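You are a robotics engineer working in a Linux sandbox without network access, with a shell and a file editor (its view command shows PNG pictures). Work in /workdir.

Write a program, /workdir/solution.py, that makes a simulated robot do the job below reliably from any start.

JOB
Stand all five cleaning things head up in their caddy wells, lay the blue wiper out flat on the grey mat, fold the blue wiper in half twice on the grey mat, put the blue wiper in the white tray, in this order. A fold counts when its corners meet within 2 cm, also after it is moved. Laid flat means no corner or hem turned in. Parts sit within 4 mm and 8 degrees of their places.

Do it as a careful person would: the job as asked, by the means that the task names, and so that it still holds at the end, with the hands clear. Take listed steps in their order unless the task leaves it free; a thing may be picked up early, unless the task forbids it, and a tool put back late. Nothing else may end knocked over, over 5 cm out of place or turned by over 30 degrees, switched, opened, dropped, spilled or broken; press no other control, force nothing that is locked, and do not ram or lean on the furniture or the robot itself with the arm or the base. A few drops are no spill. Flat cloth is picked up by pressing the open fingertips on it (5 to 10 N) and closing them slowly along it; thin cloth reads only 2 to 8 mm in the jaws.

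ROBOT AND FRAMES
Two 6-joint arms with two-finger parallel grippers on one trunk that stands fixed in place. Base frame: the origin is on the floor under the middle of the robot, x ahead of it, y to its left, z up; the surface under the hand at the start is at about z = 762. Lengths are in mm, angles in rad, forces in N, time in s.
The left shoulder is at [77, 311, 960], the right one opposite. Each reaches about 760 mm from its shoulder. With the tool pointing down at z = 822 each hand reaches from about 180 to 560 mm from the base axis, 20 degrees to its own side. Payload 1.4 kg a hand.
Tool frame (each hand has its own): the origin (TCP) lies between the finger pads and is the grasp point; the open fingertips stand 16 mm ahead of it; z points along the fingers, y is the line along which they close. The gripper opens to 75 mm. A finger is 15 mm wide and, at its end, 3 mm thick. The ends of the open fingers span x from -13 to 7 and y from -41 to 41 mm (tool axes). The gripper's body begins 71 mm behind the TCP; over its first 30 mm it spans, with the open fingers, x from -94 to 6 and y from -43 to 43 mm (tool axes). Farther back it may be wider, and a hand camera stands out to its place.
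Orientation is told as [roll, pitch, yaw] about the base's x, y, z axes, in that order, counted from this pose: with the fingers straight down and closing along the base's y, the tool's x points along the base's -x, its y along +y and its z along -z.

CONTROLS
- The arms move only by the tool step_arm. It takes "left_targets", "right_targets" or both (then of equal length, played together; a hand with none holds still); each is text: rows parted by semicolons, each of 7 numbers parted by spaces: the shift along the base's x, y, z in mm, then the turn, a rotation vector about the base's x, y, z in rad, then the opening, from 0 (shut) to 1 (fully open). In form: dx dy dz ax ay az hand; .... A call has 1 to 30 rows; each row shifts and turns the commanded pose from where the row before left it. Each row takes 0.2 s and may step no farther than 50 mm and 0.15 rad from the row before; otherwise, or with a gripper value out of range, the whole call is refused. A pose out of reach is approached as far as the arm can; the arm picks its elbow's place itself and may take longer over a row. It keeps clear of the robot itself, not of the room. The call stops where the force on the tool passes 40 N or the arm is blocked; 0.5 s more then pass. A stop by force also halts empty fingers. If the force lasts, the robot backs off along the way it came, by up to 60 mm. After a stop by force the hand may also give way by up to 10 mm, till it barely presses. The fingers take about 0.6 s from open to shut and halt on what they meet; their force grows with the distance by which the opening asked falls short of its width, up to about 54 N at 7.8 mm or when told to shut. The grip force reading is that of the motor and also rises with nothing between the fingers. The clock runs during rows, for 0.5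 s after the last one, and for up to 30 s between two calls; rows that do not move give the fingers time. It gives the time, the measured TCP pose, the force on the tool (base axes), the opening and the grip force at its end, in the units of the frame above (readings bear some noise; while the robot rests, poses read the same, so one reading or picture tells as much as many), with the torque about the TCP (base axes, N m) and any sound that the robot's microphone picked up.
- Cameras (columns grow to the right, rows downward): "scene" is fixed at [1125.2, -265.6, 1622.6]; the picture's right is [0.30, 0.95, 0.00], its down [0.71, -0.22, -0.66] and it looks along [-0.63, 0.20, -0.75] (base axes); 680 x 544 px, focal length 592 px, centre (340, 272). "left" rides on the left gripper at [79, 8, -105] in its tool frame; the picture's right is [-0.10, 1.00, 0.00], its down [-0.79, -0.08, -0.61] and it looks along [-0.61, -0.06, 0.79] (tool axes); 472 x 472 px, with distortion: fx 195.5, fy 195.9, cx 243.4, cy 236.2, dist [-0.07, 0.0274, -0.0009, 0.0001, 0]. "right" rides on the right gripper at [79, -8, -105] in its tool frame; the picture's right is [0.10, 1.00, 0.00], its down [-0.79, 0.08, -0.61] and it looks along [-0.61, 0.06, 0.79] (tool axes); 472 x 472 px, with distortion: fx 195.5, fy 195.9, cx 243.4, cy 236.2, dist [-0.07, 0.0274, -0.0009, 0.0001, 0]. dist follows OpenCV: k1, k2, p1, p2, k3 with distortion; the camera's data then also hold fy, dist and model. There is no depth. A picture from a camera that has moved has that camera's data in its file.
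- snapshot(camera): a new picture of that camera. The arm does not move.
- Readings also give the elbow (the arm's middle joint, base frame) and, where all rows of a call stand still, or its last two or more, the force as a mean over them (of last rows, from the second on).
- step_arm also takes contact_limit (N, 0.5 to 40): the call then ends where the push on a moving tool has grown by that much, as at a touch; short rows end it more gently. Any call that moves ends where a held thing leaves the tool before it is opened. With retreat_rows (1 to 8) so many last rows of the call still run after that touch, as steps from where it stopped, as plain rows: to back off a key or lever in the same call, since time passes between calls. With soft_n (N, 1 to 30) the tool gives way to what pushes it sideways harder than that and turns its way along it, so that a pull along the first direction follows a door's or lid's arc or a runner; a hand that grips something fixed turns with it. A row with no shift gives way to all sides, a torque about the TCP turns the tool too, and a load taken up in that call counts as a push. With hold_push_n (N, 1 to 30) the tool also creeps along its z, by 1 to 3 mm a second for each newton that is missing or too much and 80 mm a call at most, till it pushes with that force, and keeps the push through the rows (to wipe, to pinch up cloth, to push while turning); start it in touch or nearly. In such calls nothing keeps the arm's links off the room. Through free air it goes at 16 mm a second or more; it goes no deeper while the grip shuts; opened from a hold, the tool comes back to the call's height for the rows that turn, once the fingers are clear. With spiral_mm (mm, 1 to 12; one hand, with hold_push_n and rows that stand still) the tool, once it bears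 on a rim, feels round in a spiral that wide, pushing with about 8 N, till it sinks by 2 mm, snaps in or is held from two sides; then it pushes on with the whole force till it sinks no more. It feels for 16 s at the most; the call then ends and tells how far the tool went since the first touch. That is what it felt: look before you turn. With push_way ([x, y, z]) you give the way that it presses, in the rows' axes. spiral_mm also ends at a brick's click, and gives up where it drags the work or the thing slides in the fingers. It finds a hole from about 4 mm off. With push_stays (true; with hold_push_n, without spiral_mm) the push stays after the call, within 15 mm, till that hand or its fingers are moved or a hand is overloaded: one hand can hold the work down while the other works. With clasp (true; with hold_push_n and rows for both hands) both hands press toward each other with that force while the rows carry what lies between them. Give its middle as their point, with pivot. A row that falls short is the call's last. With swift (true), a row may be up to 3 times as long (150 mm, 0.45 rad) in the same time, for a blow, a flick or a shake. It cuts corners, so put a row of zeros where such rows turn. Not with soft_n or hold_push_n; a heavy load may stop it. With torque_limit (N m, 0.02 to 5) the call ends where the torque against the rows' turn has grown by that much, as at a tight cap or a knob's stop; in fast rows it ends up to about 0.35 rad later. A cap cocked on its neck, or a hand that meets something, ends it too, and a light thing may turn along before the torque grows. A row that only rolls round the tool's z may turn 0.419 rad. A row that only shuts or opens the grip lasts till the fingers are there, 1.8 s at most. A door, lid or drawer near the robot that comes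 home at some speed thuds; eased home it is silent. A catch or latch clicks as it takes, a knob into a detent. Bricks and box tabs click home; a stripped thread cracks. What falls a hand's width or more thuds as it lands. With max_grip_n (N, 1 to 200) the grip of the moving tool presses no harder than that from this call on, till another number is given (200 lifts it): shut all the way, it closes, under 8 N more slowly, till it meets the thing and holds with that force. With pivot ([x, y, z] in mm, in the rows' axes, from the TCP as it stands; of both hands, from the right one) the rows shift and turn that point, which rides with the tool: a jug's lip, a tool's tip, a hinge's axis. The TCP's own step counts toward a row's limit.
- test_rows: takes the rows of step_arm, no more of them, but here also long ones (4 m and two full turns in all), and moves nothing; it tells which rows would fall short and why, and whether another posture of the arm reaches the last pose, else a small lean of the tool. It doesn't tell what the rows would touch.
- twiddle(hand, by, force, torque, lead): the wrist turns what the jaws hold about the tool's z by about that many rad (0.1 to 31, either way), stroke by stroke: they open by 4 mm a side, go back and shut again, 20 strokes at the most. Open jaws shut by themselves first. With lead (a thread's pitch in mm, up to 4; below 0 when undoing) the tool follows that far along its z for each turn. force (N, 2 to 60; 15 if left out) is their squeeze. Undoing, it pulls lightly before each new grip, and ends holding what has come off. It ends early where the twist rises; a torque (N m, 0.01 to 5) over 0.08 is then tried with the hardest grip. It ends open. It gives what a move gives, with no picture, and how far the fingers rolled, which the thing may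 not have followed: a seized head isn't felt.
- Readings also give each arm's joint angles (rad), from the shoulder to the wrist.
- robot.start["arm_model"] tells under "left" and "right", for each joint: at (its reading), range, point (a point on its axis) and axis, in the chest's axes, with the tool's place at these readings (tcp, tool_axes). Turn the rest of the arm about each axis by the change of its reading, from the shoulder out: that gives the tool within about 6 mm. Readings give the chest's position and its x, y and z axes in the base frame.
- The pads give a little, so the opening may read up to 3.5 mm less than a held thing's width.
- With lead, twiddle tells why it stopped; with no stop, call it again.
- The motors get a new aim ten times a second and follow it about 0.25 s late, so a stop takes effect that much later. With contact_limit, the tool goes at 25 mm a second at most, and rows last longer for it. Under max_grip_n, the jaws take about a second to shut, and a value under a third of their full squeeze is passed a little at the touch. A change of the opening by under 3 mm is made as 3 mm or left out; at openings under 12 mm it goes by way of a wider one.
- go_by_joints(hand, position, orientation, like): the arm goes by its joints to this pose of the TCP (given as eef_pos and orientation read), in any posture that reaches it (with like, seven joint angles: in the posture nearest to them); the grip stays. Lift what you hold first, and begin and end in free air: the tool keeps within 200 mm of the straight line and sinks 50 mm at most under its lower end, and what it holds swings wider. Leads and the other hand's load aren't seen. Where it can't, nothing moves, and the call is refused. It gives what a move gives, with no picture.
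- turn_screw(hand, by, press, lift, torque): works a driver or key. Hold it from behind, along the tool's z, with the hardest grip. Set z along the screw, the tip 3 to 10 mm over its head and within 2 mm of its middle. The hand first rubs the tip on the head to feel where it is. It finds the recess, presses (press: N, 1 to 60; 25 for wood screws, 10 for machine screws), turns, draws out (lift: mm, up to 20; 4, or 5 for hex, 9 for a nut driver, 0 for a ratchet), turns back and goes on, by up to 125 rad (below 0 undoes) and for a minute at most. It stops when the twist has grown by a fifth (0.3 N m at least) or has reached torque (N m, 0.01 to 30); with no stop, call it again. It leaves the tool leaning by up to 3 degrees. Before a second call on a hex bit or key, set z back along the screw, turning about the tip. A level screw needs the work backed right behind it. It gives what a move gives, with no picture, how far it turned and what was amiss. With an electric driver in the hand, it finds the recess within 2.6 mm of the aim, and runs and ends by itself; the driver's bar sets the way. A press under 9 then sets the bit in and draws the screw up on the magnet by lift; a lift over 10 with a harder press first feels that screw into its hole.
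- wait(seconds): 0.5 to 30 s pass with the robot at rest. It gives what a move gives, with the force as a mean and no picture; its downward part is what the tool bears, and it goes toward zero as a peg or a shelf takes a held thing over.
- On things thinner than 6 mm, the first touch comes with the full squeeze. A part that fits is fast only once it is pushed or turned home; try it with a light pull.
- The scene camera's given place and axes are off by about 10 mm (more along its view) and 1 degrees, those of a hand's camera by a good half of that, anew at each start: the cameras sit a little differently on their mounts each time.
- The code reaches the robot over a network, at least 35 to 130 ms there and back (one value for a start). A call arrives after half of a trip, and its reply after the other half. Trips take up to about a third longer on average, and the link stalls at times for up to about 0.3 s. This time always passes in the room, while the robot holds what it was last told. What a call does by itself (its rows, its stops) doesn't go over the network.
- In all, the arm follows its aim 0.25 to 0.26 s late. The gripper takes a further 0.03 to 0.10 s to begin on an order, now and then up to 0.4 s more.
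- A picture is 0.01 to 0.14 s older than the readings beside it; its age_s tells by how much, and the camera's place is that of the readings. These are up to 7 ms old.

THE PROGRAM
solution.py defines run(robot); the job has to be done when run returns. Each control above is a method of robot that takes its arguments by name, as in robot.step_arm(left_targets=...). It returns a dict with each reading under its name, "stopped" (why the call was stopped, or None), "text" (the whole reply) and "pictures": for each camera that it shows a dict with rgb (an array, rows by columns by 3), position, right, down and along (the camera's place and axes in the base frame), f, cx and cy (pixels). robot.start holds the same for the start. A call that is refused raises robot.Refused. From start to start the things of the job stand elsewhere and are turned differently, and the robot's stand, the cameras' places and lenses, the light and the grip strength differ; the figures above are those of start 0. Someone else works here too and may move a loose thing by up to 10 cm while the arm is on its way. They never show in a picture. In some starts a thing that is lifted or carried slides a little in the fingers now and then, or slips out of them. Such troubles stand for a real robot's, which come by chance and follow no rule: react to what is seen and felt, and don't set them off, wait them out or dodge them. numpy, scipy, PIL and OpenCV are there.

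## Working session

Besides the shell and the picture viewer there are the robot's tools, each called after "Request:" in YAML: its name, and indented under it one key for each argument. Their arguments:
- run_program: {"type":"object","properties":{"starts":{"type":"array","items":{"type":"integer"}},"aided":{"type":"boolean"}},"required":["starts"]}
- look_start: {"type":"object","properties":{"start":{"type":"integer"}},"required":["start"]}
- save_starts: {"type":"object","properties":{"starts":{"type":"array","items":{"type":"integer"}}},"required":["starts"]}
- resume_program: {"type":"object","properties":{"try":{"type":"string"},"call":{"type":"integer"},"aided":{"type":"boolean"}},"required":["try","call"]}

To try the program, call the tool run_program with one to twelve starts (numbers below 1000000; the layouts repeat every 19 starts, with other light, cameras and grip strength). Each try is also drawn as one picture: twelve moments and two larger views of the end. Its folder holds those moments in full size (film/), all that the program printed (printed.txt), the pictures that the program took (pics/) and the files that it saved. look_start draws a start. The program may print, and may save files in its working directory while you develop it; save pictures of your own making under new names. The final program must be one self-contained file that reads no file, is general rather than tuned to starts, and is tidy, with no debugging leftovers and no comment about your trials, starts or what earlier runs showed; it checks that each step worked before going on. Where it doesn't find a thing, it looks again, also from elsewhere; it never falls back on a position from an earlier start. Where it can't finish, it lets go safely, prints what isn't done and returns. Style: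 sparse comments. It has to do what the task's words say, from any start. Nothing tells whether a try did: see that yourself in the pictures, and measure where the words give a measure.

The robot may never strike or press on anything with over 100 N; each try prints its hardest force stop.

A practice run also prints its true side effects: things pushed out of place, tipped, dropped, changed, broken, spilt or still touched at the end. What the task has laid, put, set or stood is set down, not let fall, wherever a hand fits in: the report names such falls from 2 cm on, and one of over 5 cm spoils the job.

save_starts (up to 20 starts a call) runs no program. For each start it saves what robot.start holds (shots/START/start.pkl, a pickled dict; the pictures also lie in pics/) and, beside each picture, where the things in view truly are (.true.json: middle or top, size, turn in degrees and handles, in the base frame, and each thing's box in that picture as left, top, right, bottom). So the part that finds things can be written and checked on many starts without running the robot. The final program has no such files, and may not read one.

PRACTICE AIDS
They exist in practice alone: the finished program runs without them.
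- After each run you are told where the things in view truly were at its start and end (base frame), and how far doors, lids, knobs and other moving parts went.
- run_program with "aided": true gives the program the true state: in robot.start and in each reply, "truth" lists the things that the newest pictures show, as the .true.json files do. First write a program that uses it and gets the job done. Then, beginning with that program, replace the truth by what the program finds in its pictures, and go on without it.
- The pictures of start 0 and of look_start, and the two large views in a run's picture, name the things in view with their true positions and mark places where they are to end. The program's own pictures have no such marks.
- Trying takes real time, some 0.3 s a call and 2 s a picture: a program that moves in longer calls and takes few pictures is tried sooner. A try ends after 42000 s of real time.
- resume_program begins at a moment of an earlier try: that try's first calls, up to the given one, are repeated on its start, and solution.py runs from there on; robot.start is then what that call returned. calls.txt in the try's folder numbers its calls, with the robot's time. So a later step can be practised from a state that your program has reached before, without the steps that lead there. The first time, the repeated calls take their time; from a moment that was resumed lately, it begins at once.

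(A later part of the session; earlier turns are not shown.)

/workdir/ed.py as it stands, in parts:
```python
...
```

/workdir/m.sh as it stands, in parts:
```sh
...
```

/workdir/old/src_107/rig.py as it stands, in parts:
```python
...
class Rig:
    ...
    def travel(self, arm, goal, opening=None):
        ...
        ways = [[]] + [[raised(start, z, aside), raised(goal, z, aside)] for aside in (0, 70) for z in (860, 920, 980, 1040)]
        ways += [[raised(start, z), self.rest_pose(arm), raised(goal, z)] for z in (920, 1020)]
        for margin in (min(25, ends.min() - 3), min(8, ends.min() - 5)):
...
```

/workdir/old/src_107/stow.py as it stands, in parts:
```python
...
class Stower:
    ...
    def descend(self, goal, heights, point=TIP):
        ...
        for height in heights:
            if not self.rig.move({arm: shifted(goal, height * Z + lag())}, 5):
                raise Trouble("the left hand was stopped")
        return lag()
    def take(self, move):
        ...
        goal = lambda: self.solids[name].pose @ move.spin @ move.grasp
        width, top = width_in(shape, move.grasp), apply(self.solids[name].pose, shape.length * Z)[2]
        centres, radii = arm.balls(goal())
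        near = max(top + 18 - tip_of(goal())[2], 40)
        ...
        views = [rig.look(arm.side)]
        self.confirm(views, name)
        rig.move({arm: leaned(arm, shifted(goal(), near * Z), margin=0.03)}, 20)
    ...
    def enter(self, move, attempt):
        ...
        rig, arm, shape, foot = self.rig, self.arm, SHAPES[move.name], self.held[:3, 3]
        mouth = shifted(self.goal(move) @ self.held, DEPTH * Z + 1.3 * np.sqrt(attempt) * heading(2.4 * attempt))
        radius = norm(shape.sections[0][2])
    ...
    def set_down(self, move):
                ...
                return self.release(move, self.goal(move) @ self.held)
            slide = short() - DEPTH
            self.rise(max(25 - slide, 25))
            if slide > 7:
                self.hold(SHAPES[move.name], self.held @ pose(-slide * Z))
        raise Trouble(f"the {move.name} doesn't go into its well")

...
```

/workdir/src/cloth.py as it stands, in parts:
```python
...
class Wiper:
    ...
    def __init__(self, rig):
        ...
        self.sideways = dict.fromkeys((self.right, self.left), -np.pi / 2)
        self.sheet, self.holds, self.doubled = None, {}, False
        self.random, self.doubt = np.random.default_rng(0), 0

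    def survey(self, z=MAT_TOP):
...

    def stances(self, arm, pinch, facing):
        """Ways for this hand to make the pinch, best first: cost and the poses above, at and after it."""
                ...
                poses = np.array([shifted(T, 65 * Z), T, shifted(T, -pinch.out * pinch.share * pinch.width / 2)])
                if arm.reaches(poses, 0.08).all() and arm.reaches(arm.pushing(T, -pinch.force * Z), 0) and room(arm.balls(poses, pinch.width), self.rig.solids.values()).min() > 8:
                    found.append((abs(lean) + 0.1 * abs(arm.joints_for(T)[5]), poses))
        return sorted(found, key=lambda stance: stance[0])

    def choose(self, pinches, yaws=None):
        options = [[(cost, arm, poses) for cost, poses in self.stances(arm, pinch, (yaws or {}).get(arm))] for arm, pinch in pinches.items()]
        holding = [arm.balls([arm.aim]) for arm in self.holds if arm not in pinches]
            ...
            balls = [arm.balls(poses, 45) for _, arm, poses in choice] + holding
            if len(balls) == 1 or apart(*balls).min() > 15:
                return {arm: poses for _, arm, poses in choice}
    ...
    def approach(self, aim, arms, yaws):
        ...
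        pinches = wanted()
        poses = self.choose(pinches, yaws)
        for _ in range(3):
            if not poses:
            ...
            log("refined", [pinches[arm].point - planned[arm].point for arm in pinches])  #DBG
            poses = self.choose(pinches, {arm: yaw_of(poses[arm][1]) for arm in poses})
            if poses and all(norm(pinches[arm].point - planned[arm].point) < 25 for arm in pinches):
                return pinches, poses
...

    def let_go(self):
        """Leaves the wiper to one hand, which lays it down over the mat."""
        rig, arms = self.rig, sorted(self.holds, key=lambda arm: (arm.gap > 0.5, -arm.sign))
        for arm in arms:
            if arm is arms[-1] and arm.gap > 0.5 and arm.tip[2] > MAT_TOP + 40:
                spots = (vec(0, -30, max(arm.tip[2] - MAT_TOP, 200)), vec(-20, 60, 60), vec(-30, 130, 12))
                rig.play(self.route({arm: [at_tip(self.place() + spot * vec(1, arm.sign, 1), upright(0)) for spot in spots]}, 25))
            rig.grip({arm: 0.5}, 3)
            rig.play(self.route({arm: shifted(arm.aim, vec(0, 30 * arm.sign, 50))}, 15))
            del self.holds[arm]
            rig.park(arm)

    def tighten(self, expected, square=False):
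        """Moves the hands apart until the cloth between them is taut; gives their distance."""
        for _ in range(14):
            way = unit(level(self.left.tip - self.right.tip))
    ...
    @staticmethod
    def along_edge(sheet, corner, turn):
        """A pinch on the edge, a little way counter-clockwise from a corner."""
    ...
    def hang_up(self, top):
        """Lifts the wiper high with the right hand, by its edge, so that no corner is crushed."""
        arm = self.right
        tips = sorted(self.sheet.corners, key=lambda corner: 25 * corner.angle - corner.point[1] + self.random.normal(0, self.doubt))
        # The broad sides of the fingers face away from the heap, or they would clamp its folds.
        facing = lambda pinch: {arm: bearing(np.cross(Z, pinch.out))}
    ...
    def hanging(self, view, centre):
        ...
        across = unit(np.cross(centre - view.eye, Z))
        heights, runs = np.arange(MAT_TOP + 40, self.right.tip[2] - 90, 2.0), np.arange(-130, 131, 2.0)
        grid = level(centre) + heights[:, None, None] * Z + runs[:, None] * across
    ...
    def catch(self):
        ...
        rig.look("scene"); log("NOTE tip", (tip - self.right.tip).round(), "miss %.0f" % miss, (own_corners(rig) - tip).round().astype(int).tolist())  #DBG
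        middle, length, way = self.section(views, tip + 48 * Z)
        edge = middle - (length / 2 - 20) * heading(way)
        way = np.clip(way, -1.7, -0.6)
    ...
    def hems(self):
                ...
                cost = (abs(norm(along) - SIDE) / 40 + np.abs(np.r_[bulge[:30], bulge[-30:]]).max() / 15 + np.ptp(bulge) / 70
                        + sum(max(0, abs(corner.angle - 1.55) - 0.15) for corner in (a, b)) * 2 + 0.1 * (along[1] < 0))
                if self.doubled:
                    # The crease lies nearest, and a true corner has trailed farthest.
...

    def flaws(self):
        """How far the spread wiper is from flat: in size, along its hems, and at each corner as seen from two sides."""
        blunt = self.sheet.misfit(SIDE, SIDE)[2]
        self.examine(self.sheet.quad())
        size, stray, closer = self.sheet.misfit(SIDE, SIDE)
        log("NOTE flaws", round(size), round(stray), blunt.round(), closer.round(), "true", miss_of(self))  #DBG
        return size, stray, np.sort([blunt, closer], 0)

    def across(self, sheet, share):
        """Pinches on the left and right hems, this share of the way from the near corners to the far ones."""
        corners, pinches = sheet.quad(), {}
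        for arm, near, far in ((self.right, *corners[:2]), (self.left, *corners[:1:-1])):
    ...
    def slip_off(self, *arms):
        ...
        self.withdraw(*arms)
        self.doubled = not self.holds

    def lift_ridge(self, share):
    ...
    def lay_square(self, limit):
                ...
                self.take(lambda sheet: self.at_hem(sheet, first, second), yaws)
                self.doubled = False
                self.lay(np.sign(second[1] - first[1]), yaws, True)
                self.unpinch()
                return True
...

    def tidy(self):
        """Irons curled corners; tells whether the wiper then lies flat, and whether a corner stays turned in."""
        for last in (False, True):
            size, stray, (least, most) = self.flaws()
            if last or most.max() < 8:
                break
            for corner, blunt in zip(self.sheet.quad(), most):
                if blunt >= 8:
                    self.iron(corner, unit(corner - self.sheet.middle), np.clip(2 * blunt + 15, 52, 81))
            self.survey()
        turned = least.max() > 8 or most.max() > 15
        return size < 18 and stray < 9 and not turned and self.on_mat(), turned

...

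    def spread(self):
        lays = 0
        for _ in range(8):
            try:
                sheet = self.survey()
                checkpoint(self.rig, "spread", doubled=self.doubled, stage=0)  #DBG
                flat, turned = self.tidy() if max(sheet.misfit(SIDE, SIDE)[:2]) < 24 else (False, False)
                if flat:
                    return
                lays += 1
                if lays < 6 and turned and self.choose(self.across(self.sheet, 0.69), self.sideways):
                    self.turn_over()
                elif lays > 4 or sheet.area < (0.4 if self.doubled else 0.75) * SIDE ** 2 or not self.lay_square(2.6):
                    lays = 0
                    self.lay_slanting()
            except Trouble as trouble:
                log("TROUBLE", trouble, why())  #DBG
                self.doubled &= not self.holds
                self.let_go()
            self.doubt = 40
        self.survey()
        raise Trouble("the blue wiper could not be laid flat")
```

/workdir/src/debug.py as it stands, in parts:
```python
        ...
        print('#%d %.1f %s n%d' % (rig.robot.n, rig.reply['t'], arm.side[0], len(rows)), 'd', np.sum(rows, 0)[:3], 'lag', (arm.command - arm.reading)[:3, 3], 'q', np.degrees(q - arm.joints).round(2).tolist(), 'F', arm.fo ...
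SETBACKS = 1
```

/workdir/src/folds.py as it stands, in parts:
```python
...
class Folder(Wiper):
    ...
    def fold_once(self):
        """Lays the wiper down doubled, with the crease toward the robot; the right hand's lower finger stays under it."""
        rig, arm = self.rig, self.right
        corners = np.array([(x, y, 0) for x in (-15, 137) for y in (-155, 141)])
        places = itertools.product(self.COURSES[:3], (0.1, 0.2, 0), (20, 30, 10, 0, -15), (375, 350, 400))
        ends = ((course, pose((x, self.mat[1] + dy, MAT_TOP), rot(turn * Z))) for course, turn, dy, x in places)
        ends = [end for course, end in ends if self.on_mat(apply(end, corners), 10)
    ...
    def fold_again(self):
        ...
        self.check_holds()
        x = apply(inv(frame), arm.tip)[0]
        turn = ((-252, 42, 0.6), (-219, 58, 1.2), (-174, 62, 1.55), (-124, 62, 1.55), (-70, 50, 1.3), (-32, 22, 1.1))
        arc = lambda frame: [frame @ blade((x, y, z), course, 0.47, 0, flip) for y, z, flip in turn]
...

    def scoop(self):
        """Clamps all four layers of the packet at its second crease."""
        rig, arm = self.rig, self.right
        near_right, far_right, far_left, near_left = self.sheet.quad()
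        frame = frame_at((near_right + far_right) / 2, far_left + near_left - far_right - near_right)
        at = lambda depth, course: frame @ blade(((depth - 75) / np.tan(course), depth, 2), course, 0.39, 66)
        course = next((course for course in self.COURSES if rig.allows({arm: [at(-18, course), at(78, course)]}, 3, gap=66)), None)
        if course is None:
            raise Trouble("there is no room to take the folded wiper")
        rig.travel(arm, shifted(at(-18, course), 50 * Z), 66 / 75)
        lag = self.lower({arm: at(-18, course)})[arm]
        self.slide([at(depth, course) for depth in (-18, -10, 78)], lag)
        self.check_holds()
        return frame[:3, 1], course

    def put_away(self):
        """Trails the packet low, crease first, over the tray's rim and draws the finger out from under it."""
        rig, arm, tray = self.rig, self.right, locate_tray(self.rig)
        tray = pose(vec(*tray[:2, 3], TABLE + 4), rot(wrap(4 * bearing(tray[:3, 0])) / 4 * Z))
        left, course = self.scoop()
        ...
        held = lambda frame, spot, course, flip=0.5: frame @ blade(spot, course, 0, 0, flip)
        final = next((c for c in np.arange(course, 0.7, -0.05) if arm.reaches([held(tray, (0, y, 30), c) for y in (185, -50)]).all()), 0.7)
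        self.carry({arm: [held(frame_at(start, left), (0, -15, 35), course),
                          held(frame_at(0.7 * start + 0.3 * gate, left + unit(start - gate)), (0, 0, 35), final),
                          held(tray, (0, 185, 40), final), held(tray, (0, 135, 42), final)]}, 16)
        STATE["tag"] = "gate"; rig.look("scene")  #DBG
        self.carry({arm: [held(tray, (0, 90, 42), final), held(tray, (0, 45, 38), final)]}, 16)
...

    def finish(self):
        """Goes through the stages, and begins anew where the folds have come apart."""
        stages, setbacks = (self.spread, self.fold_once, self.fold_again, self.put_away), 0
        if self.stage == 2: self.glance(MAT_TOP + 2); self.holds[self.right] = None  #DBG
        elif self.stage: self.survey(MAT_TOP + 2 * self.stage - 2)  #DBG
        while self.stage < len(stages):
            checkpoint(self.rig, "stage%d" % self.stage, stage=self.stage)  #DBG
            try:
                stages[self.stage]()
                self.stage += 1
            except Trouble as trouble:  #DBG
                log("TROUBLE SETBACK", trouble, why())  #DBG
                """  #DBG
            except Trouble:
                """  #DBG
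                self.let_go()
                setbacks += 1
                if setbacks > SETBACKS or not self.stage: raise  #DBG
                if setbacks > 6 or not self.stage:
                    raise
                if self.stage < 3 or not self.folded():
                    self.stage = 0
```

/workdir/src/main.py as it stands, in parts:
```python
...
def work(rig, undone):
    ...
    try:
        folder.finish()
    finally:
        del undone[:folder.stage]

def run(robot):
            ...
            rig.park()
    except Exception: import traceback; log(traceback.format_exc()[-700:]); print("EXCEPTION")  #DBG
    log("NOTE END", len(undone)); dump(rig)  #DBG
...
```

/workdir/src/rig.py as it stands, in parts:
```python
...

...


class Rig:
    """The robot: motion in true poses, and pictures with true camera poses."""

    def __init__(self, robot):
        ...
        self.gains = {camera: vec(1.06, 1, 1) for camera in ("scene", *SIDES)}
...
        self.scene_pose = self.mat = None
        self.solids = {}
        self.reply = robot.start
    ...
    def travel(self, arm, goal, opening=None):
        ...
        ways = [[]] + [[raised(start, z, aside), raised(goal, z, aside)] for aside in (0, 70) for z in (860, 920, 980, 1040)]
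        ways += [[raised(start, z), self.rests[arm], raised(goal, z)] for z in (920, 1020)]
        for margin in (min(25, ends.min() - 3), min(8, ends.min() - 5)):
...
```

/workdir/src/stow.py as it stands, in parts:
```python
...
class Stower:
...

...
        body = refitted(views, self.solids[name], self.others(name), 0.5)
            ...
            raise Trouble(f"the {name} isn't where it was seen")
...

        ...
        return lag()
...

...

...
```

```bash
cd /workdir && cat > /tmp/e1.py <<'E'
from ed import Ed
e=Ed('rig.py')
e.sub('''class Rig:
''','''def rest_pose(arm, eye):
    """The pose beside the robot in which the arm hides the least of the table from this eye."""
    sights = unit(np.array(list(itertools.product(range(250, 701, 50), range(-300, 251, 50), [TABLE]))) - eye)
    poses = [tool_pose(level(arm.chain.base) + reach * heading(way) + 1010 * Z, way - 0.1 * arm.sign, 0.15, way)
             for reach, way in zip((232, 232, 380, 380), arm.sign * vec(0.6, 1.0, 1.4, 1.8))]
    centres, radii = arm.balls(poses)
    hides = np.linalg.norm(np.cross((centres - eye)[:, :, None], sights), axis=-1) < radii[:, None] + 15
    return poses[hides.any(1).sum(1).argmin()]


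class Rig:
''')
e.sub('''        self.scene_pose = self.mat = None
''','''        self.rests = {arm: rest_pose(arm, vec(*robot.start["pictures"]["scene"]["position"])) for arm in self.arms.values()}
        self.scene_pose = self.mat = None
''')
e.method('rest_pose','')
e.s=e.s.replace('self.rest_pose(arm)','self.rests[arm]')
e.save()

e=Ed('stow.py')
e.method('confirm','''    def confirm(self, views, name, surveyed):
        """Corrects a thing's pose by these pictures, which tell little about how far off a standing thing is."""
        body = refitted(views, self.solids[name], self.others(name), 0.5)
        if body.share < 0.3 or min(body.support, support(views[-1:], body.shape, body.pose, self.others(name))) < 0.2:
            raise Trouble(f"the {name} isn't where it was seen")
        change, sight = (body.pose - surveyed)[:3, 3], unit(body.pose[:3, 3] - views[-1].eye)
        if surveyed[2, 2] > 0.7 and norm(change) < 12:
            body.pose = shifted(body.pose, (np.clip(change @ sight, -2.5, 2.5) - change @ sight) * sight)
        compare(self.rig, "confirm", name, body, "%.2f" % support(views[-1:], body.shape, body.pose, self.others(name)))  #DBG
        self.note(name, body)
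''')
e.sub('''            if not self.rig.move({arm: shifted(goal, height * Z + lag())}, 5):
''','''            step = shifted(goal, height * Z)
            if not self.rig.move({arm: shifted(step, lag())}, 5) and norm(apply(arm.pose, point) - apply(step, point)) > 7:
''')
e.sub('''        width, top = width_in(shape, move.grasp), apply(self.solids[name].pose, shape.length * Z)[2]
''','''        surveyed = self.solids[name].pose
        width, top = width_in(shape, move.grasp), apply(surveyed, shape.length * Z)[2]
''')
e.s=e.s.replace('self.confirm(views, name)','self.confirm(views, name, surveyed)')
e.sub('1.3 * np.sqrt(attempt)','1.8 * np.sqrt(attempt)')
e.sub('''            slide = short() - DEPTH
            self.rise(max(25 - slide, 25))
            if slide > 7:
                self.hold(SHAPES[move.name], self.held @ pose(-slide * Z))
''','''            # A foot that meets the caddy too soon has slid down, or is farther from the camera than it seemed.
            early, sight = short() - DEPTH, foot - arm.mount[:3, 3]
            if early > 7:
                self.hold(SHAPES[move.name], self.held @ pose(-early * Z))
            elif early > 2:
                self.hold(SHAPES[move.name], shifted(self.held, -0.7 * early * sight / (arm.pose[2, :3] @ sight)))
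            self.rise(max(25 - early, 25))
''')
e.save()
E
PYTHONPATH=. python3 /tmp/e1.py; ./m.sh; grep -h "sight0" runs/10[7]_*/dbg.txt runs/098_*/dbg.txt | python3 -c "
import sys,re,numpy as np
for l in sys.stdin:
    v=re.findall(r'\[([^\]]*)\]',l)
    if np.linalg.norm(np.array(v[-1].split(),float))>5: print(re.sub(' +',' ',l.strip())[:110])
" | head -30; grep -A3 "robot's body" runs/107_start63/dbg.txt | cut -c1-250 | head -8; cat t_s.py | head -30
```

```text
[197 #103] sight0 bru s0.97 f98 u0.00 [-4.1 -1.4 -1. ] tilt 88/86 [-1.4 0.2 4.9]
[264 #145] sight0 bru s0.33 f24 u0.00 [-10.3 -1.2 -14.4] tilt 3/0 [17.3 0.2 7.1]
[521 #285] sight0 tub s0.86 f61 u0.00 [ 1.6 -0.6 -2.9] tilt 9/3 [ 5.1 -0.7 -4.7]
[222 #114] stopped None ["row 2 (row 2: the arm would meet the robot's body; short by 4.0 mm and 0.0 rad)"]
[222 #114] TROUBLE the left hand was stopped l reach 0.38 0/2 j2 beam 12 room 2 rest apart 485
[233 #125] caddy cad s0.95 f549 u1.00 [ 0.2 -0.4 -0.7] tilt 0/0 [-7.9  3.8  0.7]
[233 #125] locate dis s0.72 f161 u0.85 [-0.3  0.3  1. ] tilt 0/0 
--
[338 #174] stopped None ["row 6 (row 6: the arm would meet the robot's body; short by 17.0 mm and 0.0 rad)"]
[338 #175] confirm pen s0.98 f123 u0.70 [ 1.5 -0.2 -3.1] tilt 90/90 0.68
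[340 #176] stopped None ["row 1 (row 1: the arm would meet the robot's body; short by 4.0 mm and 0.0 rad)"]
exec(open('dev.py').read())
import types,time
for r in sys.argv[1:]:
    D=load_run('runs/'+r); solids={}; out=[]
    for e in D['log']:
        B=e.get('bodies',{})
        if e['tag'] in('sight','trouble') and e['cam']=='left' and e['gaps']['left']<50:
            name=next((n for n in B if n in SHAPES),None) or name
            t=next((t for k,t in tdict(e['truth']).items() if name in k),None)
            if not t: continue
            S=Stower.__new__(Stower); T=e['tools']['left']; S.arm=types.SimpleNamespace(pose=T,tip=tip_of(T)); S.solids={k:v for k,v in solids.items() if k!=name}
            v=covered_view(D,e); c=fixed_of(D,np.array(t['centre'])); P=B.get(name,pose(c)); P=shifted(P,c-apply(P,t['size'][2]/2*Z)); o=[]
            for s in (0,7,19,38):
                S.held=inv(T)@P@pose(s*Z); t0=time.process_time(); b=S.in_hand(v,name); d=apply(b.pose,t['size'][2]/2*Z)-c
                o.append('%.0f/%.0f'%(norm(d[:2]),d[2]))
            out.append('%d%s %.1f '%(e['n'],name.split()[1][:3],b.share)+' '.join(o))
        for n,T in B.items(): solids[n]=Body({**SHAPES,'caddy':CADDY}[n],T)
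    print(r,' | '.join(out[:11]),'%.1fs'%(time.process_time()-t0))
```

```bash
cd /workdir && cat > /tmp/e2.py <<'E'
from ed import Ed
e=Ed('stow.py')
e.sub('far.found > 1.25 * near.found + 3 else','far.share > 0.36 and far.found > 1.25 * near.found + 3 else')
e.save()

e=Ed('cloth.py')
e.sub('''        self.sheet, self.holds, self.doubled = None, {}, False
        self.random, self.doubt = np.random.default_rng(0), 0
''','''        self.sheet, self.holds, self.doubled, self.layered, self.way = None, {}, False, False, 0
        self.random, self.doubt = np.random.default_rng(0), 0
''')
e.method('take','''    def bedded(self, pinch, attempt):
        """The pinch, tilted so that both fingers bear where the mat's edge runs between them, and varied with each attempt."""
        inner, outer = (int(self.on_mat([pinch.point + way * pinch.width / 2 * pinch.out])) for way in (-1, 1))
        tilt = (inner - outer) * (0.035 + 0.03 * attempt) or (0, 0.04, -0.04)[attempt]
        return pinch._replace(width=max(pinch.width, 34 + 8 * attempt), force=pinch.force + attempt, tilt=tilt)

    def take(self, aim, yaws=None):
        arms = list(aim(self.sheet))
        for attempt in range(3):
            self.pinch(*self.approach(lambda sheet: {arm: self.bedded(pinch, attempt) for arm, pinch in aim(sheet).items()}, arms, yaws))
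            arms = [arm for arm in arms if arm.gap < 0.5]
            if not arms:
                return
            for arm in arms:
                log("NOTE MISSED", arm.side, attempt, self.holds[arm][0].tilt)  #DBG
                del self.holds[arm]
        raise Trouble("the fingers don't get hold of the blue wiper")
''')
e.method('along_edge','''    def along_edge(self, sheet, corner, turn):
        """A pinch on the edge, a little way counter-clockwise from a corner; a narrow, light one takes the top layer alone."""
        along = unit(sheet.ring[(corner.index + 45) % len(sheet.ring)] - corner.point)
        inward = np.cross(Z, along)
        point = sheet.edge_point(corner.point + 75 * along, -inward) + (16 + 18 * abs(turn)) * inward
        return Pinch(point, rot(turn * Z) @ -along, *((34, 0.0, 6.5) if self.layered else (54,)))
''')
e.sub('''        arm = self.right
        tips = sorted(self.sheet.corners, key=lambda corner: 25 * corner.angle - corner.point[1] + self.random.normal(0, self.doubt))
''','''        arm, side = self.right, Y + self.layered * X
        tips = sorted(self.sheet.corners, key=lambda corner: 25 * corner.angle - corner.point @ side + self.random.normal(0, self.doubt))
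''')
e.sub('self.right.tip[2] - 90, 2.0)','self.right.tip[2] - 40, 2.0)')
e.sub('''        middle, length, way = self.section(views, tip + 48 * Z)
''','''        self.layered = self.right.tip[2] - tip[2] < 190
        if self.layered:
            raise Trouble("the blue wiper hangs folded")
        middle, length, way = self.section(views, tip + 48 * Z)
''')
e.sub(''' * 2 + 0.1 * (along[1] < 0))
''',''' * 2 + 0.1 * (along[1] < 0) + 0.7 * (along[1] * self.way > 0))
''')
e.sub('''                self.doubled = False
                self.lay(np.sign(second[1] - first[1]), yaws, True)
''','''                self.doubled, self.way = False, np.sign(second[1] - first[1])
                self.lay(self.way, yaws, True)
''')
e.method('flaws','''    def flaws(self):
        """How far the spread wiper is from flat in size and along its hems; how blunt each corner is, and which are turned in."""
        sheet = self.sheet
        corners = lambda: (sheet.misfit(SIDE, SIDE)[2], [sheet.corner_near(corner).angle for corner in sheet.quad()])
        from_afar = corners()
        self.examine(sheet.quad())
        blunt, angles = np.stack([from_afar, corners()], 1)
        size, stray, _ = sheet.misfit(SIDE, SIDE)
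        log("NOTE flaws", round(size), round(stray), *blunt.round(), angles.sum(0), "true", miss_of(self))  #DBG
        return size, stray, blunt, (angles.sum(0) > 4.1) & (blunt.min(0) > 7) | (blunt.min(0) > 13)
''')
e.method('tidy','''    def tidy(self):
        """Irons curled corners; tells whether the wiper then lies flat, and whether a corner stays turned in."""
        for last in (False, True):
            size, stray, blunt, turned = self.flaws()
            curled = turned | (blunt.max(0) >= 10) & (blunt.min(0) >= 5)
            if last or not curled.any() or size > 24:
                break
            for corner, depth in zip(self.sheet.quad()[curled], blunt.max(0)[curled]):
                self.iron(corner, unit(corner - self.sheet.middle), np.clip(2 * depth + 15, 52, 81))
            self.survey()
        return size < 18 and stray < 9 and not turned.any() and self.on_mat(), turned.any()
''')
e.method('spread','''    def spread(self):
        lays = self.doubt = 0
        for left in range(40, -1, -1):
            late()  #DBG
            try:
                sheet = self.survey()
                checkpoint(self.rig, "spread", doubled=self.doubled, layered=self.layered, stage=0)  #DBG
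                flat, turned = self.tidy() if max(sheet.misfit(SIDE, SIDE)[:2]) < 24 else (False, False)
                if flat:
                    return
                if not left:
                    break
                lays += 1
                if lays < 6 and turned and self.choose(self.across(self.sheet, 0.69), self.sideways):
                    self.turn_over()
                elif lays > 4 or sheet.area < (0.4 if self.doubled else 0.75) * SIDE ** 2 or not self.lay_square(2.6):
                    lays = 0
                    self.lay_slanting()
            except Trouble as trouble:  #DBG
                log("TROUBLE", trouble, why())  #DBG
                """  #DBG
            except Trouble:
                """  #DBG
                self.doubled &= not self.holds
                self.let_go()
            self.doubt = 40
        raise Trouble("the blue wiper could not be laid flat")
''')
e.sub('''        self.doubled = not self.holds
''','''        self.doubled, self.way = not self.holds, 0
''')
e.save()
E
PYTHONPATH=. python3 /tmp/e2.py; grep -h "NOTE tip" runs/107_*/dbg.txt runs/098_*/dbg.txt | sed -E 's/.*tip \[([^]]*)\].*/\1/' | awk '{printf "%d ", -$3}' | tr ' ' '\n' | sort -n | tr '\n' ' '; echo; grep -h TROUBLE runs/107_*/dbg.txt runs/098_*/dbg.txt | grep -E "room|get at|free way|reach$|beyond" | grep -E "TROUBLE( SETBACK)? (there is no|the hands can|the right hand can|a move)" | cut -c1-210
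```

```text
99 122 127 132 141 177 184 191 200 210 211 212 219 225 228 230 232 232 243 246 252 253 255 257 261 263 265 266 269 269 269 269 270 270 271 275 276 277 280 281 281 291 291 292 292 292 293 294 294 294 295 299 302 309 311 312 312 312 312 315 315 316 316 316 316 316 316 319 320 321 321 322 322 325 326 326 328 331 
[1002 #556] TROUBLE there is no room to carry the blue wiper r reach 0.14 19/28 j3 beam 328 room 140 alcohol dispenser; l reach 0.16 27/28 j3 beam 187 room 140 alcohol dispenser apart -5
[1280 #690] TROUBLE there is no room to lay the blue wiper down r reach 0.16 11/14 j2 beam 62 room 62 alcohol dispenser; l reach 0.29 0/14 j2 beam 64 room 64 alcohol dispenser apart -3
[1003 #553] TROUBLE there is no room to lay the blue wiper down r reach 0.22 0/14 j2 beam 62 room 62 alcohol dispenser; l reach 0.33 0/14 j2 beam 64 room 64 alcohol dispenser apart -38
[702 #404] TROUBLE the hands can't get at the blue wiper l reach 0.20 12/13 j3 beam 175 room 140 alcohol dispenser apart 75
[717 #411] TROUBLE the hands can't get at the blue wiper l reach 0.20 12/13 j3 beam 177 room 140 alcohol dispenser apart 73
[794 #457] TROUBLE a move lies beyond the left arm's reach l reach 0.15 0/20 j3 beam 162 room 65 alcohol dispenser apart 93
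[1625 #947] TROUBLE there is no room to lay the blue wiper down r reach 0.25 11/14 j2 beam 62 room 62 alcohol dispenser; l reach 0.36 0/14 j2 beam 64 room 64 alcohol dispenser apart -48
[1703 #986] TROUBLE there is no room to carry the blue wiper r reach 0.12 23/24 j3 beam 328 room 140 alcohol dispenser; l reach 0.21 23/24 j3 beam 270 room 140 alcohol dispenser apart 4
[1782 #1024] TROUBLE there is no room to carry the blue wiper r reach 0.12 23/24 j3 beam 328 room 140 alcohol dispenser; l reach 0.20 23/24 j3 beam 278 room 140 alcohol dispenser apart 3
[729 #425] TROUBLE there is no room to carry the blue wiper r reach 0.16 1/28 j3 beam 328 room 140 alcohol dispenser; l reach 0.14 27/28 j3 beam 225 room 140 alcohol dispenser apart -27
[1048 #592] TROUBLE the hands can't get at the blue wiper r reach 0.29 0/19 j3 beam 167 room 43 tray apart 442
[1058 #596] TROUBLE the hands can't get at the blue wiper r reach 0.29 0/19 j3 beam 167 room 43 tray apart 426
[1069 #600] TROUBLE the hands can't get at the blue wiper r reach 0.29 0/19 j3 beam 167 room 43 tray apart 426
[1080 #604] TROUBLE the hands can't get at the blue wiper r reach 0.30 0/19 j3 beam 167 room 43 tray apart 442
[723 #390] TROUBLE the hands can't get at the blue wiper r reach 0.22 0/22 j3 beam 177 room 140 alcohol dispenser apart 249
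[734 #394] TROUBLE the hands can't get at the blue wiper r reach 0.23 0/22 j3 beam 177 room 140 alcohol dispenser apart 248
[746 #398] TROUBLE the hands can't get at the blue wiper r reach 0.22 0/22 j3 beam 177 room 140 alcohol dispenser apart 248
[819 #431] TROUBLE there is no room to carry the blue wiper r reach 0.15 19/28 j3 beam 328 room 140 alcohol dispenser; l reach 0.17 27/28 j3 beam 206 room 140 alcohol dispenser apart -9
[676 #386] TROUBLE there is no room to lay the blue wiper down r reach 0.18 0/14 j2 beam 77 room 77 alcohol dispenser; l reach 0.20 0/14 j2 beam 77 room 77 alcohol dispenser apart -16
[771 #429] TROUBLE there is no room to lay the blue wiper down r reach 0.11 0/14 j2 beam 77 room 77 alcohol dispenser; l reach 0.30 0/14 j2 beam 77 room 77 alcohol dispenser apart -47
[847 #466] TROUBLE there is no room to carry the blue wiper r reach 0.16 20/24 j3 beam 328 room 140 alcohol dispenser; l reach 0.19 23/24 j3 beam 314 room 140 alcohol dispenser apart -8
[1131 #600] TROUBLE there is no room to lay the blue wiper down r reach 0.21 0/14 j2 beam 77 room 77 alcohol dispenser; l reach 0.13 0/14 j2 beam 77 room 77 alcohol dispenser apart -27
[1214 #643] TROUBLE there is no room to lay the blue wiper down r reach 0.23 0/14 j2 beam 77 room 77 alcohol dispenser; l reach 0.21 0/14 j2 beam 77 room 77 alcohol dispenser apart -13
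[1309 #687] TROUBLE there is no room to lay the blue wiper down r reach 0.26 0/14 j2 beam 77 room 77 alcohol dispenser; l reach 0.30 0/14 j2 beam 77 room 77 alcohol dispenser apart 8
[668 #352] TROUBLE the hands can't get at the blue wiper r reach 0.39 0/1 j5 beam 46 room 46 alcohol dispenser apart 158
[344 #183] TROUBLE the hands can't get at the blue wiper r reach 0.72 1/2 j2 beam 96 room 96 alcohol dispenser apart 447
[356 #189] TROUBLE the hands can't get at the blue wiper r reach 0.72 1/2 j2 beam 96 room 96 alcohol dispenser apart 448
```

```bash
cd /workdir && cat > /tmp/e3.py <<'E'
from ed import Ed
e=Ed('cloth.py')
e.sub('def stances(self, arm, pinch, facing):','def stances(self, arm, pinch, facing, spare=8):')
e.sub('''                if arm.reaches(poses, 0.08).all() and arm.reaches(arm.pushing(T, -pinch.force * Z), 0) and room(arm.balls(poses, pinch.width), self.rig.solids.values()).min() > 8:
''','''                if (arm.reaches(poses, spare / 100).all() and arm.reaches(arm.pushing(T, -pinch.force * Z), (spare - 8) / 300)
                        and room(arm.balls(poses, pinch.width), self.rig.solids.values()).min() > spare):
''')
e.sub('def choose(self, pinches, yaws=None):','def choose(self, pinches, yaws=None, spare=8):')
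e.sub('(yaws or {}).get(arm))]','(yaws or {}).get(arm), spare)]')
e.sub('apart(*balls).min() > 15','apart(*balls).min() > 2 * spare')
e.sub('''        poses = self.choose(pinches, yaws)
''','''        poses = self.choose(pinches, yaws) or self.choose(pinches, yaws, 3)
''')
e.sub('''            poses = self.choose(pinches, {arm: yaw_of(poses[arm][1]) for arm in poses})
''','''            yaws = {arm: yaw_of(poses[arm][1]) for arm in poses}
            poses = self.choose(pinches, yaws) or self.choose(pinches, yaws, 3)
''')
e.method('let_go','''    def let_go(self):
        """Leaves the wiper to one hand, which lays it down over the mat."""
        rig, arms = self.rig, sorted(self.holds, key=lambda arm: (arm.gap > 0.5, -arm.sign))
        for arm in arms:
            if arm is arms[-1] and arm.gap > 0.5 and arm.tip[2] > MAT_TOP + 40:
                spots = (vec(0, -30, max(arm.tip[2] - MAT_TOP, 200)), vec(-20, 60, 60), vec(-30, 130, 12))
                with suppress(Trouble):
                    rig.play(self.route({arm: [at_tip(self.place() + spot * vec(1, arm.sign, 1), upright(0)) for spot in spots]}, 25))
            rig.grip({arm: 0.5}, 3)
            del self.holds[arm]
            with suppress(Trouble):
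                rig.play(self.route({arm: shifted(arm.aim, vec(0, 30 * arm.sign, 50))}, 15))
            with suppress(Trouble):
                rig.park(arm)
''')
e.save()

e=Ed('folds.py')
e.sub('''        x = apply(inv(frame), arm.tip)[0]
''','''        x = apply(inv(frame), arm.tip)[0] - 5
''')
e.sub('(-70, 50, 1.3), (-32, 22, 1.1))','(-67, 50, 1.3), (-28, 22, 1.1))')
e.method('folded','''    def close_view(self, point, distance):
        rig, arm = self.rig, self.right
        way = bearing(point - arm.chain.base)
        poses = [tool_pose(point, way / 2, lean, way) @ pose((-30, 0, -distance)) for lean in np.arange(0, 1.1, 0.05)]
        rig.travel(arm, next((T for T in poses if rig.allows({arm: [T]}, 15, gap=75)), poses[-1]), 1.0)
        rig.wait(0.5)
        return rig.learn(arm)

    def folded(self, z=MAT_TOP + 4):
        sheet = self.survey(z)
        STATE["tag"] = "packet"  #DBG
        sheet.refine(self.close_view(sheet.middle, 110), sheet.middle, 150)
        size, stray, blunt = sheet.misfit(SIDE / 2, SIDE / 2)
        pairs(self, 2); log("NOTE misfit", round(size), round(stray), blunt.round(), self.on_mat())  #DBG
        STATE["tag"] = "stack"; self.close_view(0.7 * sheet.quad()[2] + 0.3 * sheet.middle - 25 * X, 75)  #DBG
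        return size < 21 and stray < 16 and blunt.max() < 18
''')
e.method('scoop','''    def scoop(self):
        """Goes in under the packet's closed corner, where the creases stand off the mat, and clamps all four layers."""
        rig, arm = self.rig, self.right
        near_right, far_right, far_left, near_left = self.sheet.quad()
        frame = frame_at(near_right, far_left + near_left - far_right - near_right)
        way = lambda course: [frame @ blade((x, y, 2), course, 0.39, 66) for x, y in ((8, -26), (13, -16), (32, 24), (72, 78))]
        course = next((course for course in (0.85, 1.0, *self.COURSES) if rig.allows({arm: way(course)}, 3, gap=66)), None)
        if course is None:
            raise Trouble("there is no room to take the folded wiper")
        rig.travel(arm, shifted(way(course)[0], 50 * Z), 66 / 75)
        self.slide(way(course), self.lower({arm: way(course)[0]})[arm])
        self.check_holds()
        return frame[:3, 1], course
''')
e.sub('''        rig, arm, tray = self.rig, self.right, locate_tray(self.rig)
''','''        rig, arm = self.rig, self.right
        rig.park()
        tray = locate_tray(rig)
''')
e.sub('''        final = next((c for c in np.arange(course, 0.7, -0.05) if arm.reaches([held(tray, (0, y, 30), c) for y in (185, -50)]).all()), 0.7)
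        self.carry({arm: [held(frame_at(start, left), (0, -15, 35), course),
                          held(frame_at(0.7 * start + 0.3 * gate, left + unit(start - gate)), (0, 0, 35), final),
                          held(tray, (0, 185, 40), final), held(tray, (0, 135, 42), final)]}, 16)
''','''        # The hand turns the packet so that its open edges trail, as far as the wrist allows.
        turned = lambda frame, spots, most: next((c for c in np.arange(most, 0.6, -0.05) if arm.reaches([held(frame, spot, c) for spot in spots]).all()), 0.6)
        final = turned(tray, ((0, 185, 30), (0, -50, 30)), course + 0.15)
        spots = [start + share * level(gate - start) + 35 * Z for share in (0.3, 0.65)]
        self.carry({arm: [held(frame_at(start, left), (0, -15, 35), course),
                          *(held(np.eye(4), spot, turned(np.eye(4), [spot], course + bearing(start - gate) - np.pi / 2)) for spot in spots),
                          held(tray, (0, 185, 40), final), held(tray, (0, 135, 42), final)]}, 16)
''')
e.method('finish','''    def finish(self):
        """Goes through the stages, and begins anew where the folds have come apart."""
        stages, setbacks, again = (self.spread, self.fold_once, self.fold_again, self.put_away), 0, False
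        if self.stage == 2: self.glance(MAT_TOP + 2); self.holds[self.right] = None  #DBG
        elif self.stage == 3: self.folded()  #DBG
        elif self.stage: self.survey()  #DBG
        while self.stage < len(stages):
            checkpoint(self.rig, "stage%d" % self.stage, stage=self.stage, layered=self.layered)  #DBG
            try:
                stages[self.stage]()
                self.stage += 1
            except Trouble as trouble:  #DBG
                log("TROUBLE SETBACK", trouble, why())  #DBG
                """  #DBG
            except Trouble:
                """  #DBG
                self.let_go()
                setbacks += 1
                if setbacks > 10 or not self.stage:
                    raise
                worth_a_look, again = self.stage == 3 and not again, False
                with suppress(Trouble):
                    again = worth_a_look and self.folded()
                if not again:
                    self.stage, self.layered, self.doubled = 0, self.stage > 1, self.stage == 1
''')
e.save()

e=Ed('debug.py')
e.sub('SETBACKS = 1','''CAP, CYCLE = 1500, 1150
class Late(Exception): pass
def late():
    if STATE["rig"].reply["t"] > CAP: raise Late''')
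e.save()
e=Ed('main.py')
e.sub('''        folder.finish()
''','''        folder.finish()
        while log("NOTE DONE") or rig.reply["t"] < CYCLE: folder.stage, folder.layered = 0, True; folder.finish()  #DBG
''')
e.sub('''    except Exception: import''','''    except Late: log("TROUBLE LATE")  #DBG
    except Exception: import''')
e.save()
E
PYTHONPATH=. python3 /tmp/e3.py; sed -i 's/if R.tip\[2\]<900/if R.tip[2]<900 and R in w.holds/' t_f.py; time ./tf.sh | sed -E "s/\['course/[/; s/'z axis[^']*'//" | cut -c1-170
```

```text
bash: ./tf.sh: Permission denied

real	0m0.005s
user	0m0.005s
sys	0m0.004s
```

```bash
cd /workdir && chmod +x tf.sh; time ./tf.sh | sed -E "s/\['course/[/; s/'z axis[^']*'//" | cut -c1-170
```

```text
0 ok [455. -50.] [(0.2, (364.0), (27.0)), [ 1.15 back 0 x -67', ]] ['.] 1 -38 0.85 0.95'] [2, 'two'] 3
1 ok [ 455. -100.] [(0.1, (350.0), (21.0)), [ 1.15 back 0 x -67', ]] ['] -3 -46 0.85 0.65'] [5, 'tray'] 3
2 ok [405. -50.] [(0.1, (350.0), (31.0)), [ 1.15 back 0 x -67', ]] ['78] 4 -45 0.85 1.0'] [0, 'two'] 5
3 ok [405.  50.] [(0.1, (348.0), (21.0)), [ 1.15 back 30 x -67', ]] ['38] 0 -40 1.0 1.05'] [9, 'tray'] 3
4 ok [505.  50.] [(0.1, (374.0), (21.0)), [ 1.15 back 50 x -67', ]] ['8] -2 -44 0.85 0.9'] [8, 'tray'] 3
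5 ok [505.   0.] [(0.1, (374.0), (21.0)), [ 1.15 back 0 x -67', ]] ['.] 1 -38 0.85 0.95'] [8, 'tray'] 3
6 ok [405.   0.] [(0.1, (374.0), (31.0)), [ 1.15 back 10 x -67', ]] ['7] -2 -44 0.85 1.0'] [3, 'two'] 4
7 ok [405. 100.] [(0.2, (390.0), (27.0)), [ 1.15 back 110 x -67', ]] ['8] -8 -52 0.85 1.0'] [2, 'two'] 3
8 ok [455.  50.] [(0.1, (374.0), (21.0)), [ 1.15 back 50 x -67', ]] ['19] 1 -40 0.85 1.0'] [5, 'two'] 3
9 ok [455. 100.] [(0.1, (374.0), (21.0)), [ 1.15 back 100 x -67', ]] ['19] 1 -40 0.85 1.0'] [1, 'two'] 3
10 ok [455.   0.] [(0.1, (374.0), (31.0)), [ 1.15 back 10 x -67', ]] ['] -1 -43 0.85 0.95'] [4, 'two'] 4
11 ok [405.   0.] [(0.1, (374.0), (21.0)), [ 1.15 back 0 x -67', ]] ['6] -2 -44 0.85 0.9'] [2, 'two'] 3
12 ok [405.  50.] [(0.1, (350.0), (31.0)), [ 1.15 back 40 x -67', ]] ['4] -5 -47 0.85 1.0'] [2, 'two'] 3
13 ok [505.   0.] [(0.1, (374.0), (21.0)), [ 1.15 back 0 x -67', ]] ['91] 6 -47 0.85 0.9'] [8, 'tray'] 3
14 ok [405.  50.] [(0.1, (350.0), (31.0)), [ 1.15 back 40 x -67', ]] ['19] 1 -40 0.85 1.0'] [2, 'tray'] 3
15 ok [455.  50.] [(0.1, (374.0), (21.0)), [ 1.15 back 50 x -67', ]] ['1] 0 -42 0.85 0.95'] [8, 'tray'] 3
16 ok [ 505. -100.] [(0.1, (374.0), (21.0)), [ 1.15 back 0 x -67', ]] ['.] 1 -38 0.85 0.75'] [7, 'tray'] 3
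17 ok [405. -50.] [(0.1, (350.0), (31.0)), [ 1.15 back 0 x -67', ]] ['] -5 -48 0.85 0.85'] [2, 'two'] 3
18 ok [ 455. -100.] [(0.1, (350.0), (21.0)), [ 1.15 back 0 x -67', ]] ['.7] 4 -44 0.85 0.9'] [5, 'tray'] 3
real	0m36.864s
user	1m9.911s
sys	0m0.409s
```

```bash
cd /workdir && ls runs/107_start74/cp_030*; grep -m1 '#307' runs/107_start74/dbg.txt | cut -c1-30; sed -i 's/^CAP, CYCLE = .*/CAP, CYCLE = 730, 700/' src/debug.py && ./m.sh runs/107_start74/cp_0307_stage3.pkl
```

```text
runs/107_start74/cp_0307_stage3.pkl
[558 #307] SURVEY open 0.27 ar
resume from ['runs/107_start74/cp_0307_stage3.pkl']
```

Request:
resume_program:
  try: "107_start74"
  call: 307
  aided: true

```text
start 74: the program ran to its end; ended at 738 s after 102 calls; force stops 1, the hardest at 40 N; side effects: none; picture: runs/113_start74/film.png
truly, at the start (base frame, mm): cleaning caddy middle [456.0, 339.0, 778.0], turned 88.0 degrees; alcohol dispenser middle [394.0, 190.0, 806.0], turned -91.0 degrees; swab tube middle [284.0, 405.0, 803.0], turned 19.0 degrees; flux pen middle [245.0, 265.0, 777.0], turned 1.0 degrees; board brush middle [286.0, 276.0, 776.0], turned 0.0 degrees; cleaning gel bottle middle [368.0, 381.0, 804.0], turned -36.0 degrees; blue wiper middle [293.0, -407.0, 778.0], its own corners [[226.0, -347.0, 761.0], [225.0, -482.0, 761.0], [288.0, -470.0, 781.0], [393.0, -310.0, 761.0]], 30% lying open; grey mat top [405.0, -50.0, 762.0], turned -90.0 degrees; wiper tray top [588.0, -368.0, 764.0], turned -82.0 degrees; white tray middle [588.0, -368.0, 772.0], turned -82.0 degrees; white plastic bag middle [631.0, 561.0, 788.0]
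truly, at the end (base frame, mm): cleaning caddy middle [456.0, 339.0, 778.0], turned 88.0 degrees; alcohol dispenser middle [451.0, 263.0, 812.0], turned 162.0 degrees; swab tube middle [454.0, 315.0, 809.0], turned 122.0 degrees; flux pen middle [456.0, 352.0, 826.0], turned 55.0 degrees; board brush middle [458.0, 386.0, 830.0], turned 88.0 degrees; cleaning gel bottle middle [459.0, 424.0, 810.0], turned 127.0 degrees; blue wiper middle [423.0, -35.0, 763.0], its own corners [[281.0, 115.0, 763.0], [572.0, 99.0, 763.0], [567.0, -179.0, 763.0], [279.0, -180.0, 765.0]], 98% lying open; wiper tray top [588.0, -368.0, 764.0], turned -82.0 degrees; white tray middle [588.0, -368.0, 772.0], turned -82.0 degrees; bench wiper middle [849.0, 101.0, 763.0], its own corners [[1036.0, -44.0, 763.0], [993.0, 277.0, 765.0], [673.0, 241.0, 763.0], [716.0, -80.0, 764.0]], 100% lying open
Not done: laying the blue wiper out flat; the first fold; the second fold; putting the blue wiper in the tray.
```

```bash
cd /workdir; grep -vE 'register|refined|pressed|tray 0' runs/113_start74/dbg.txt | sed -E 's/ xy \[[^]]*\]//; s/\. +/ /g; s/, /,/g; s/ +/ /g' | cut -c1-140; W=380 python3 cv.py 7 260 113_74:307-372/packet,stack,under,shut,gate,down,lifted
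```

```text
[560 #310] SURVEY open 0.27 area 0.25 misfit [151 1 2 4 7 2.] quad [143 145 146 150.] D [ 4 16 18 15 17 6.] z [2 5 3 8.] top 777.0
[566 #313] PAIRS 2 [ 4 16 18 15 17 6.] rel [[0,0,2],[2,1,5],[10,-12,3],[8,-15,8]]
[566 #313] NOTE misfit 4 1 [1 1 7 1.] True
[585 #323] NOTE under [ 2.5 -3.1 1.5] [-1.8 -2.6 2.8]
[588 #326] NOTE clamp 3.2
[599 #331] SURVEY open 0.22 area 0.19 misfit [217 31 7 13 10 7.] quad [ 77 145 156 158.] D [ 9 27 30 23 26 5.] z [ 7 15 29 30.] top 831.0
[599 #331] NOTE over rim [-2 46 39.] [-69.8 -8.2] [ 96.1 132.3] -15 -15 0.85 0.9
[608 #337] SURVEY open 0.26 area 0.25 misfit [157 1 2 6 10 1.] quad [137 140 152 150.] D [ 3 23 23 22 22 4.] z [4 7 5 6.] top 785.0
[612 #340] PAIRS 2 [ 3 23 23 22 22 4.] rel [[0,0,4],[1,-1,7],[11,-20,5],[8,-22,6]]
[612 #340] NOTE misfit 8 1 [2 9 8 2.] False
[615 #343] NOTE in tray [-67.8 -82.8] [86.5 73.7]
[615 #343] NOTE DONE
[618 #345] SURVEY open 0.26 area 0.25 misfit [155 2 1 7 9 1.] quad [139 142 153 151.] D [ 3 23 23 22 22 4.] z [4 7 5 6.] top 785.0
[618 #345] CHOICE drag [0] [7.]
[634 #353] lifted right GAP 1.2
[656 #365] NOTE tip [ 7 34 -344.] miss 2 [[1,-47,53],[5,-3,-8],[-34,-56,148],[-25,-72,288]]
[656 #365] NOTE section [110 74 114.] [-16 -7.] 100 0.3
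[672 #371] NOTE caught 4.4 [[52,-45,7],[41,-12,-54],[16,-43,100],[22,-55,240]]
[681 #375] span 305 [-1.2 -2.5 -2 ] [0.1 3 0.5]
[703 #385] SURVEY open 0.61 area 0.64 misfit [153 9 13 6 2 3.] quad [306 226 292 141.] D [ 73 223 289 293 358 191.] z [2 2 4 2.] top 781.0
[703 #385] NOTE hems [0.5,11.0,13.4]
[703 #385] CHOICE hem [2 1] [2 1.]
[719 #396] lifted right GAP 1.6
[719 #397] lifted left GAP 1.8
[726 #401] span 219 [ 1.2 -3.9 0.9] [1.3 2.1 1.7]
[736 #406] stopped stopped in row 2 (right hand): the force on the tool passed its limit at 40 N (the readings are from after the stop); the
[738 #409] TROUBLE LATE
[738 #409] NOTE END 4
```

View /workdir/v/a.png

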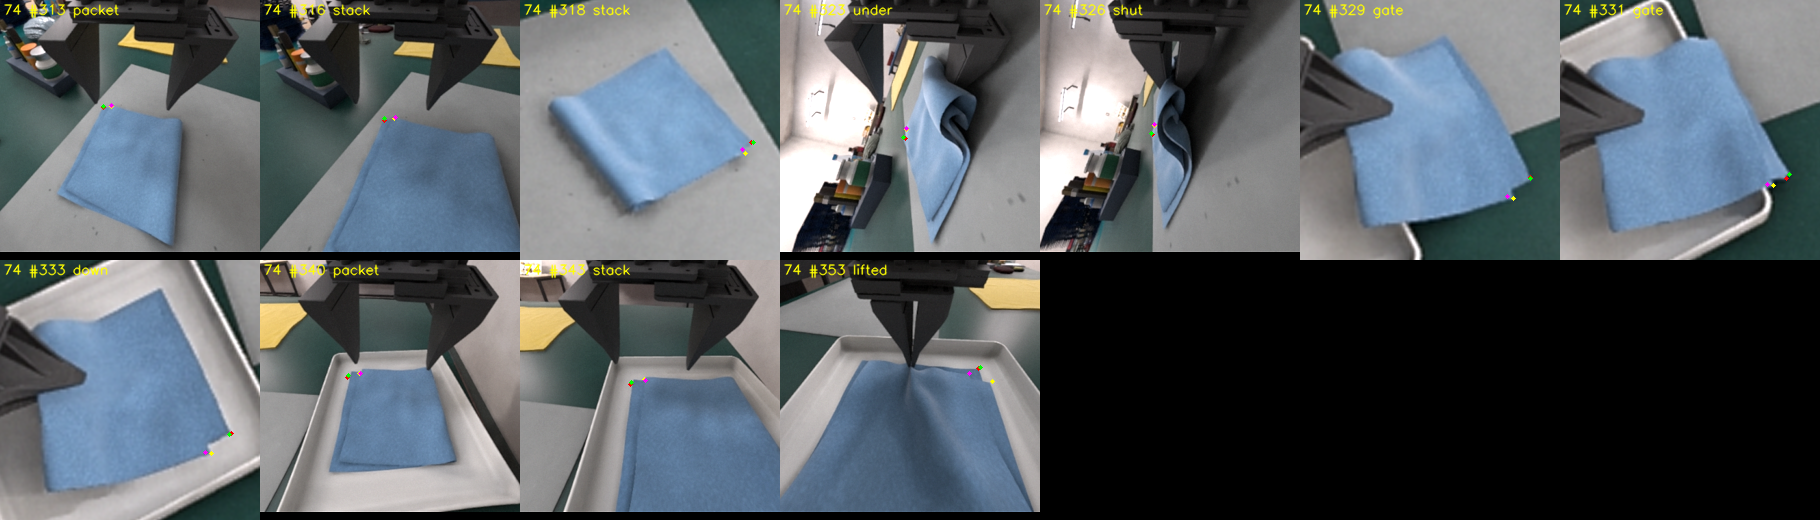

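```bash
cd /workdir && grep -E '^#40[3-8] ' runs/113_start74/trace.txt | cut -c1-210; grep '#406' runs/113_start74/dbg.txt | cut -c1-400; cat > /tmp/e4.py <<'E'
from ed import Ed
e=Ed('folds.py')
e.sub('((8, -26), (13, -16), (32, 24), (72, 78))','((14, -26), (19, -16), (40, 24), (88, 90), (74, 60))')
e.sub('(-67, 50, 1.3), (-28, 22, 1.1))','(-66, 50, 1.3), (-26, 22, 1.1))')
e.save()
E
PYTHONPATH=. python3 /tmp/e4.py; sed -i 's/^CAP, CYCLE = .*/CAP, CYCLE = 0, 0/' src/debug.py && ./m.sh runs/107_start74/cp_0307_stage3.pkl
```

```text
#403 732.4 r n30 d [  29.3   40.8 -237.1] lag [ 2.7 -2.8 -1.1] q [-0.31, 0.25, -0.22, -0.16, 0.49, 0.04] F [2.2 0.9 0.2]  
#403 732.4 l n30 d [  31.6   12.  -236.6] lag [ 1.   3.4 -1.3] q [-0.16, 0.33, -0.34, 0.46, 0.79, 0.02] F [-4.1  1.2 -0.8]  
#404 734.9 r n9 d [130.2   0.4 -74.8] lag [ 0.9 -2.1 -1.5] q [-0.05, 0.34, -0.33, 0.08, 0.61, -0.02] F [1.6 0.5 0. ]  
#404 734.9 l n9 d [128.   -0.2 -77.9] lag [1.3 4.5 0.4] q [-0.32, -0.45, 0.79, -0.35, 0.44, -0.49] F [-3.3  0.6  0.3]  
#406 736.0 r n11 d [ -8.7 -25.2 -21.5] lag [ -8.  -28.3 -18.9] q [-2.45, -1.18, 6.69, -3.19, 0.39, -2.26] F [1.9 0.8 1.2]  stopped in row 2 (right hand): the force on the tool passed its limit at 40 N (the read
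#406 736.0 l n11 d [ -9.7  27.2 -23.5] lag [ -9.1  32.4 -23.1] q [-2.46, -3.79, 12.66, -5.92, 0.47, -2.51] F [-0.5 -0.4  0. ]  stopped in row 2 (right hand): the force on the tool passed its limit at 40 N (the 
[736 #406] stopped stopped in row 2 (right hand): the force on the tool passed its limit at 40 N (the readings are from after the stop); the commanded pose is now the measured one []
resume from ['runs/107_start74/cp_0307_stage3.pkl']
```

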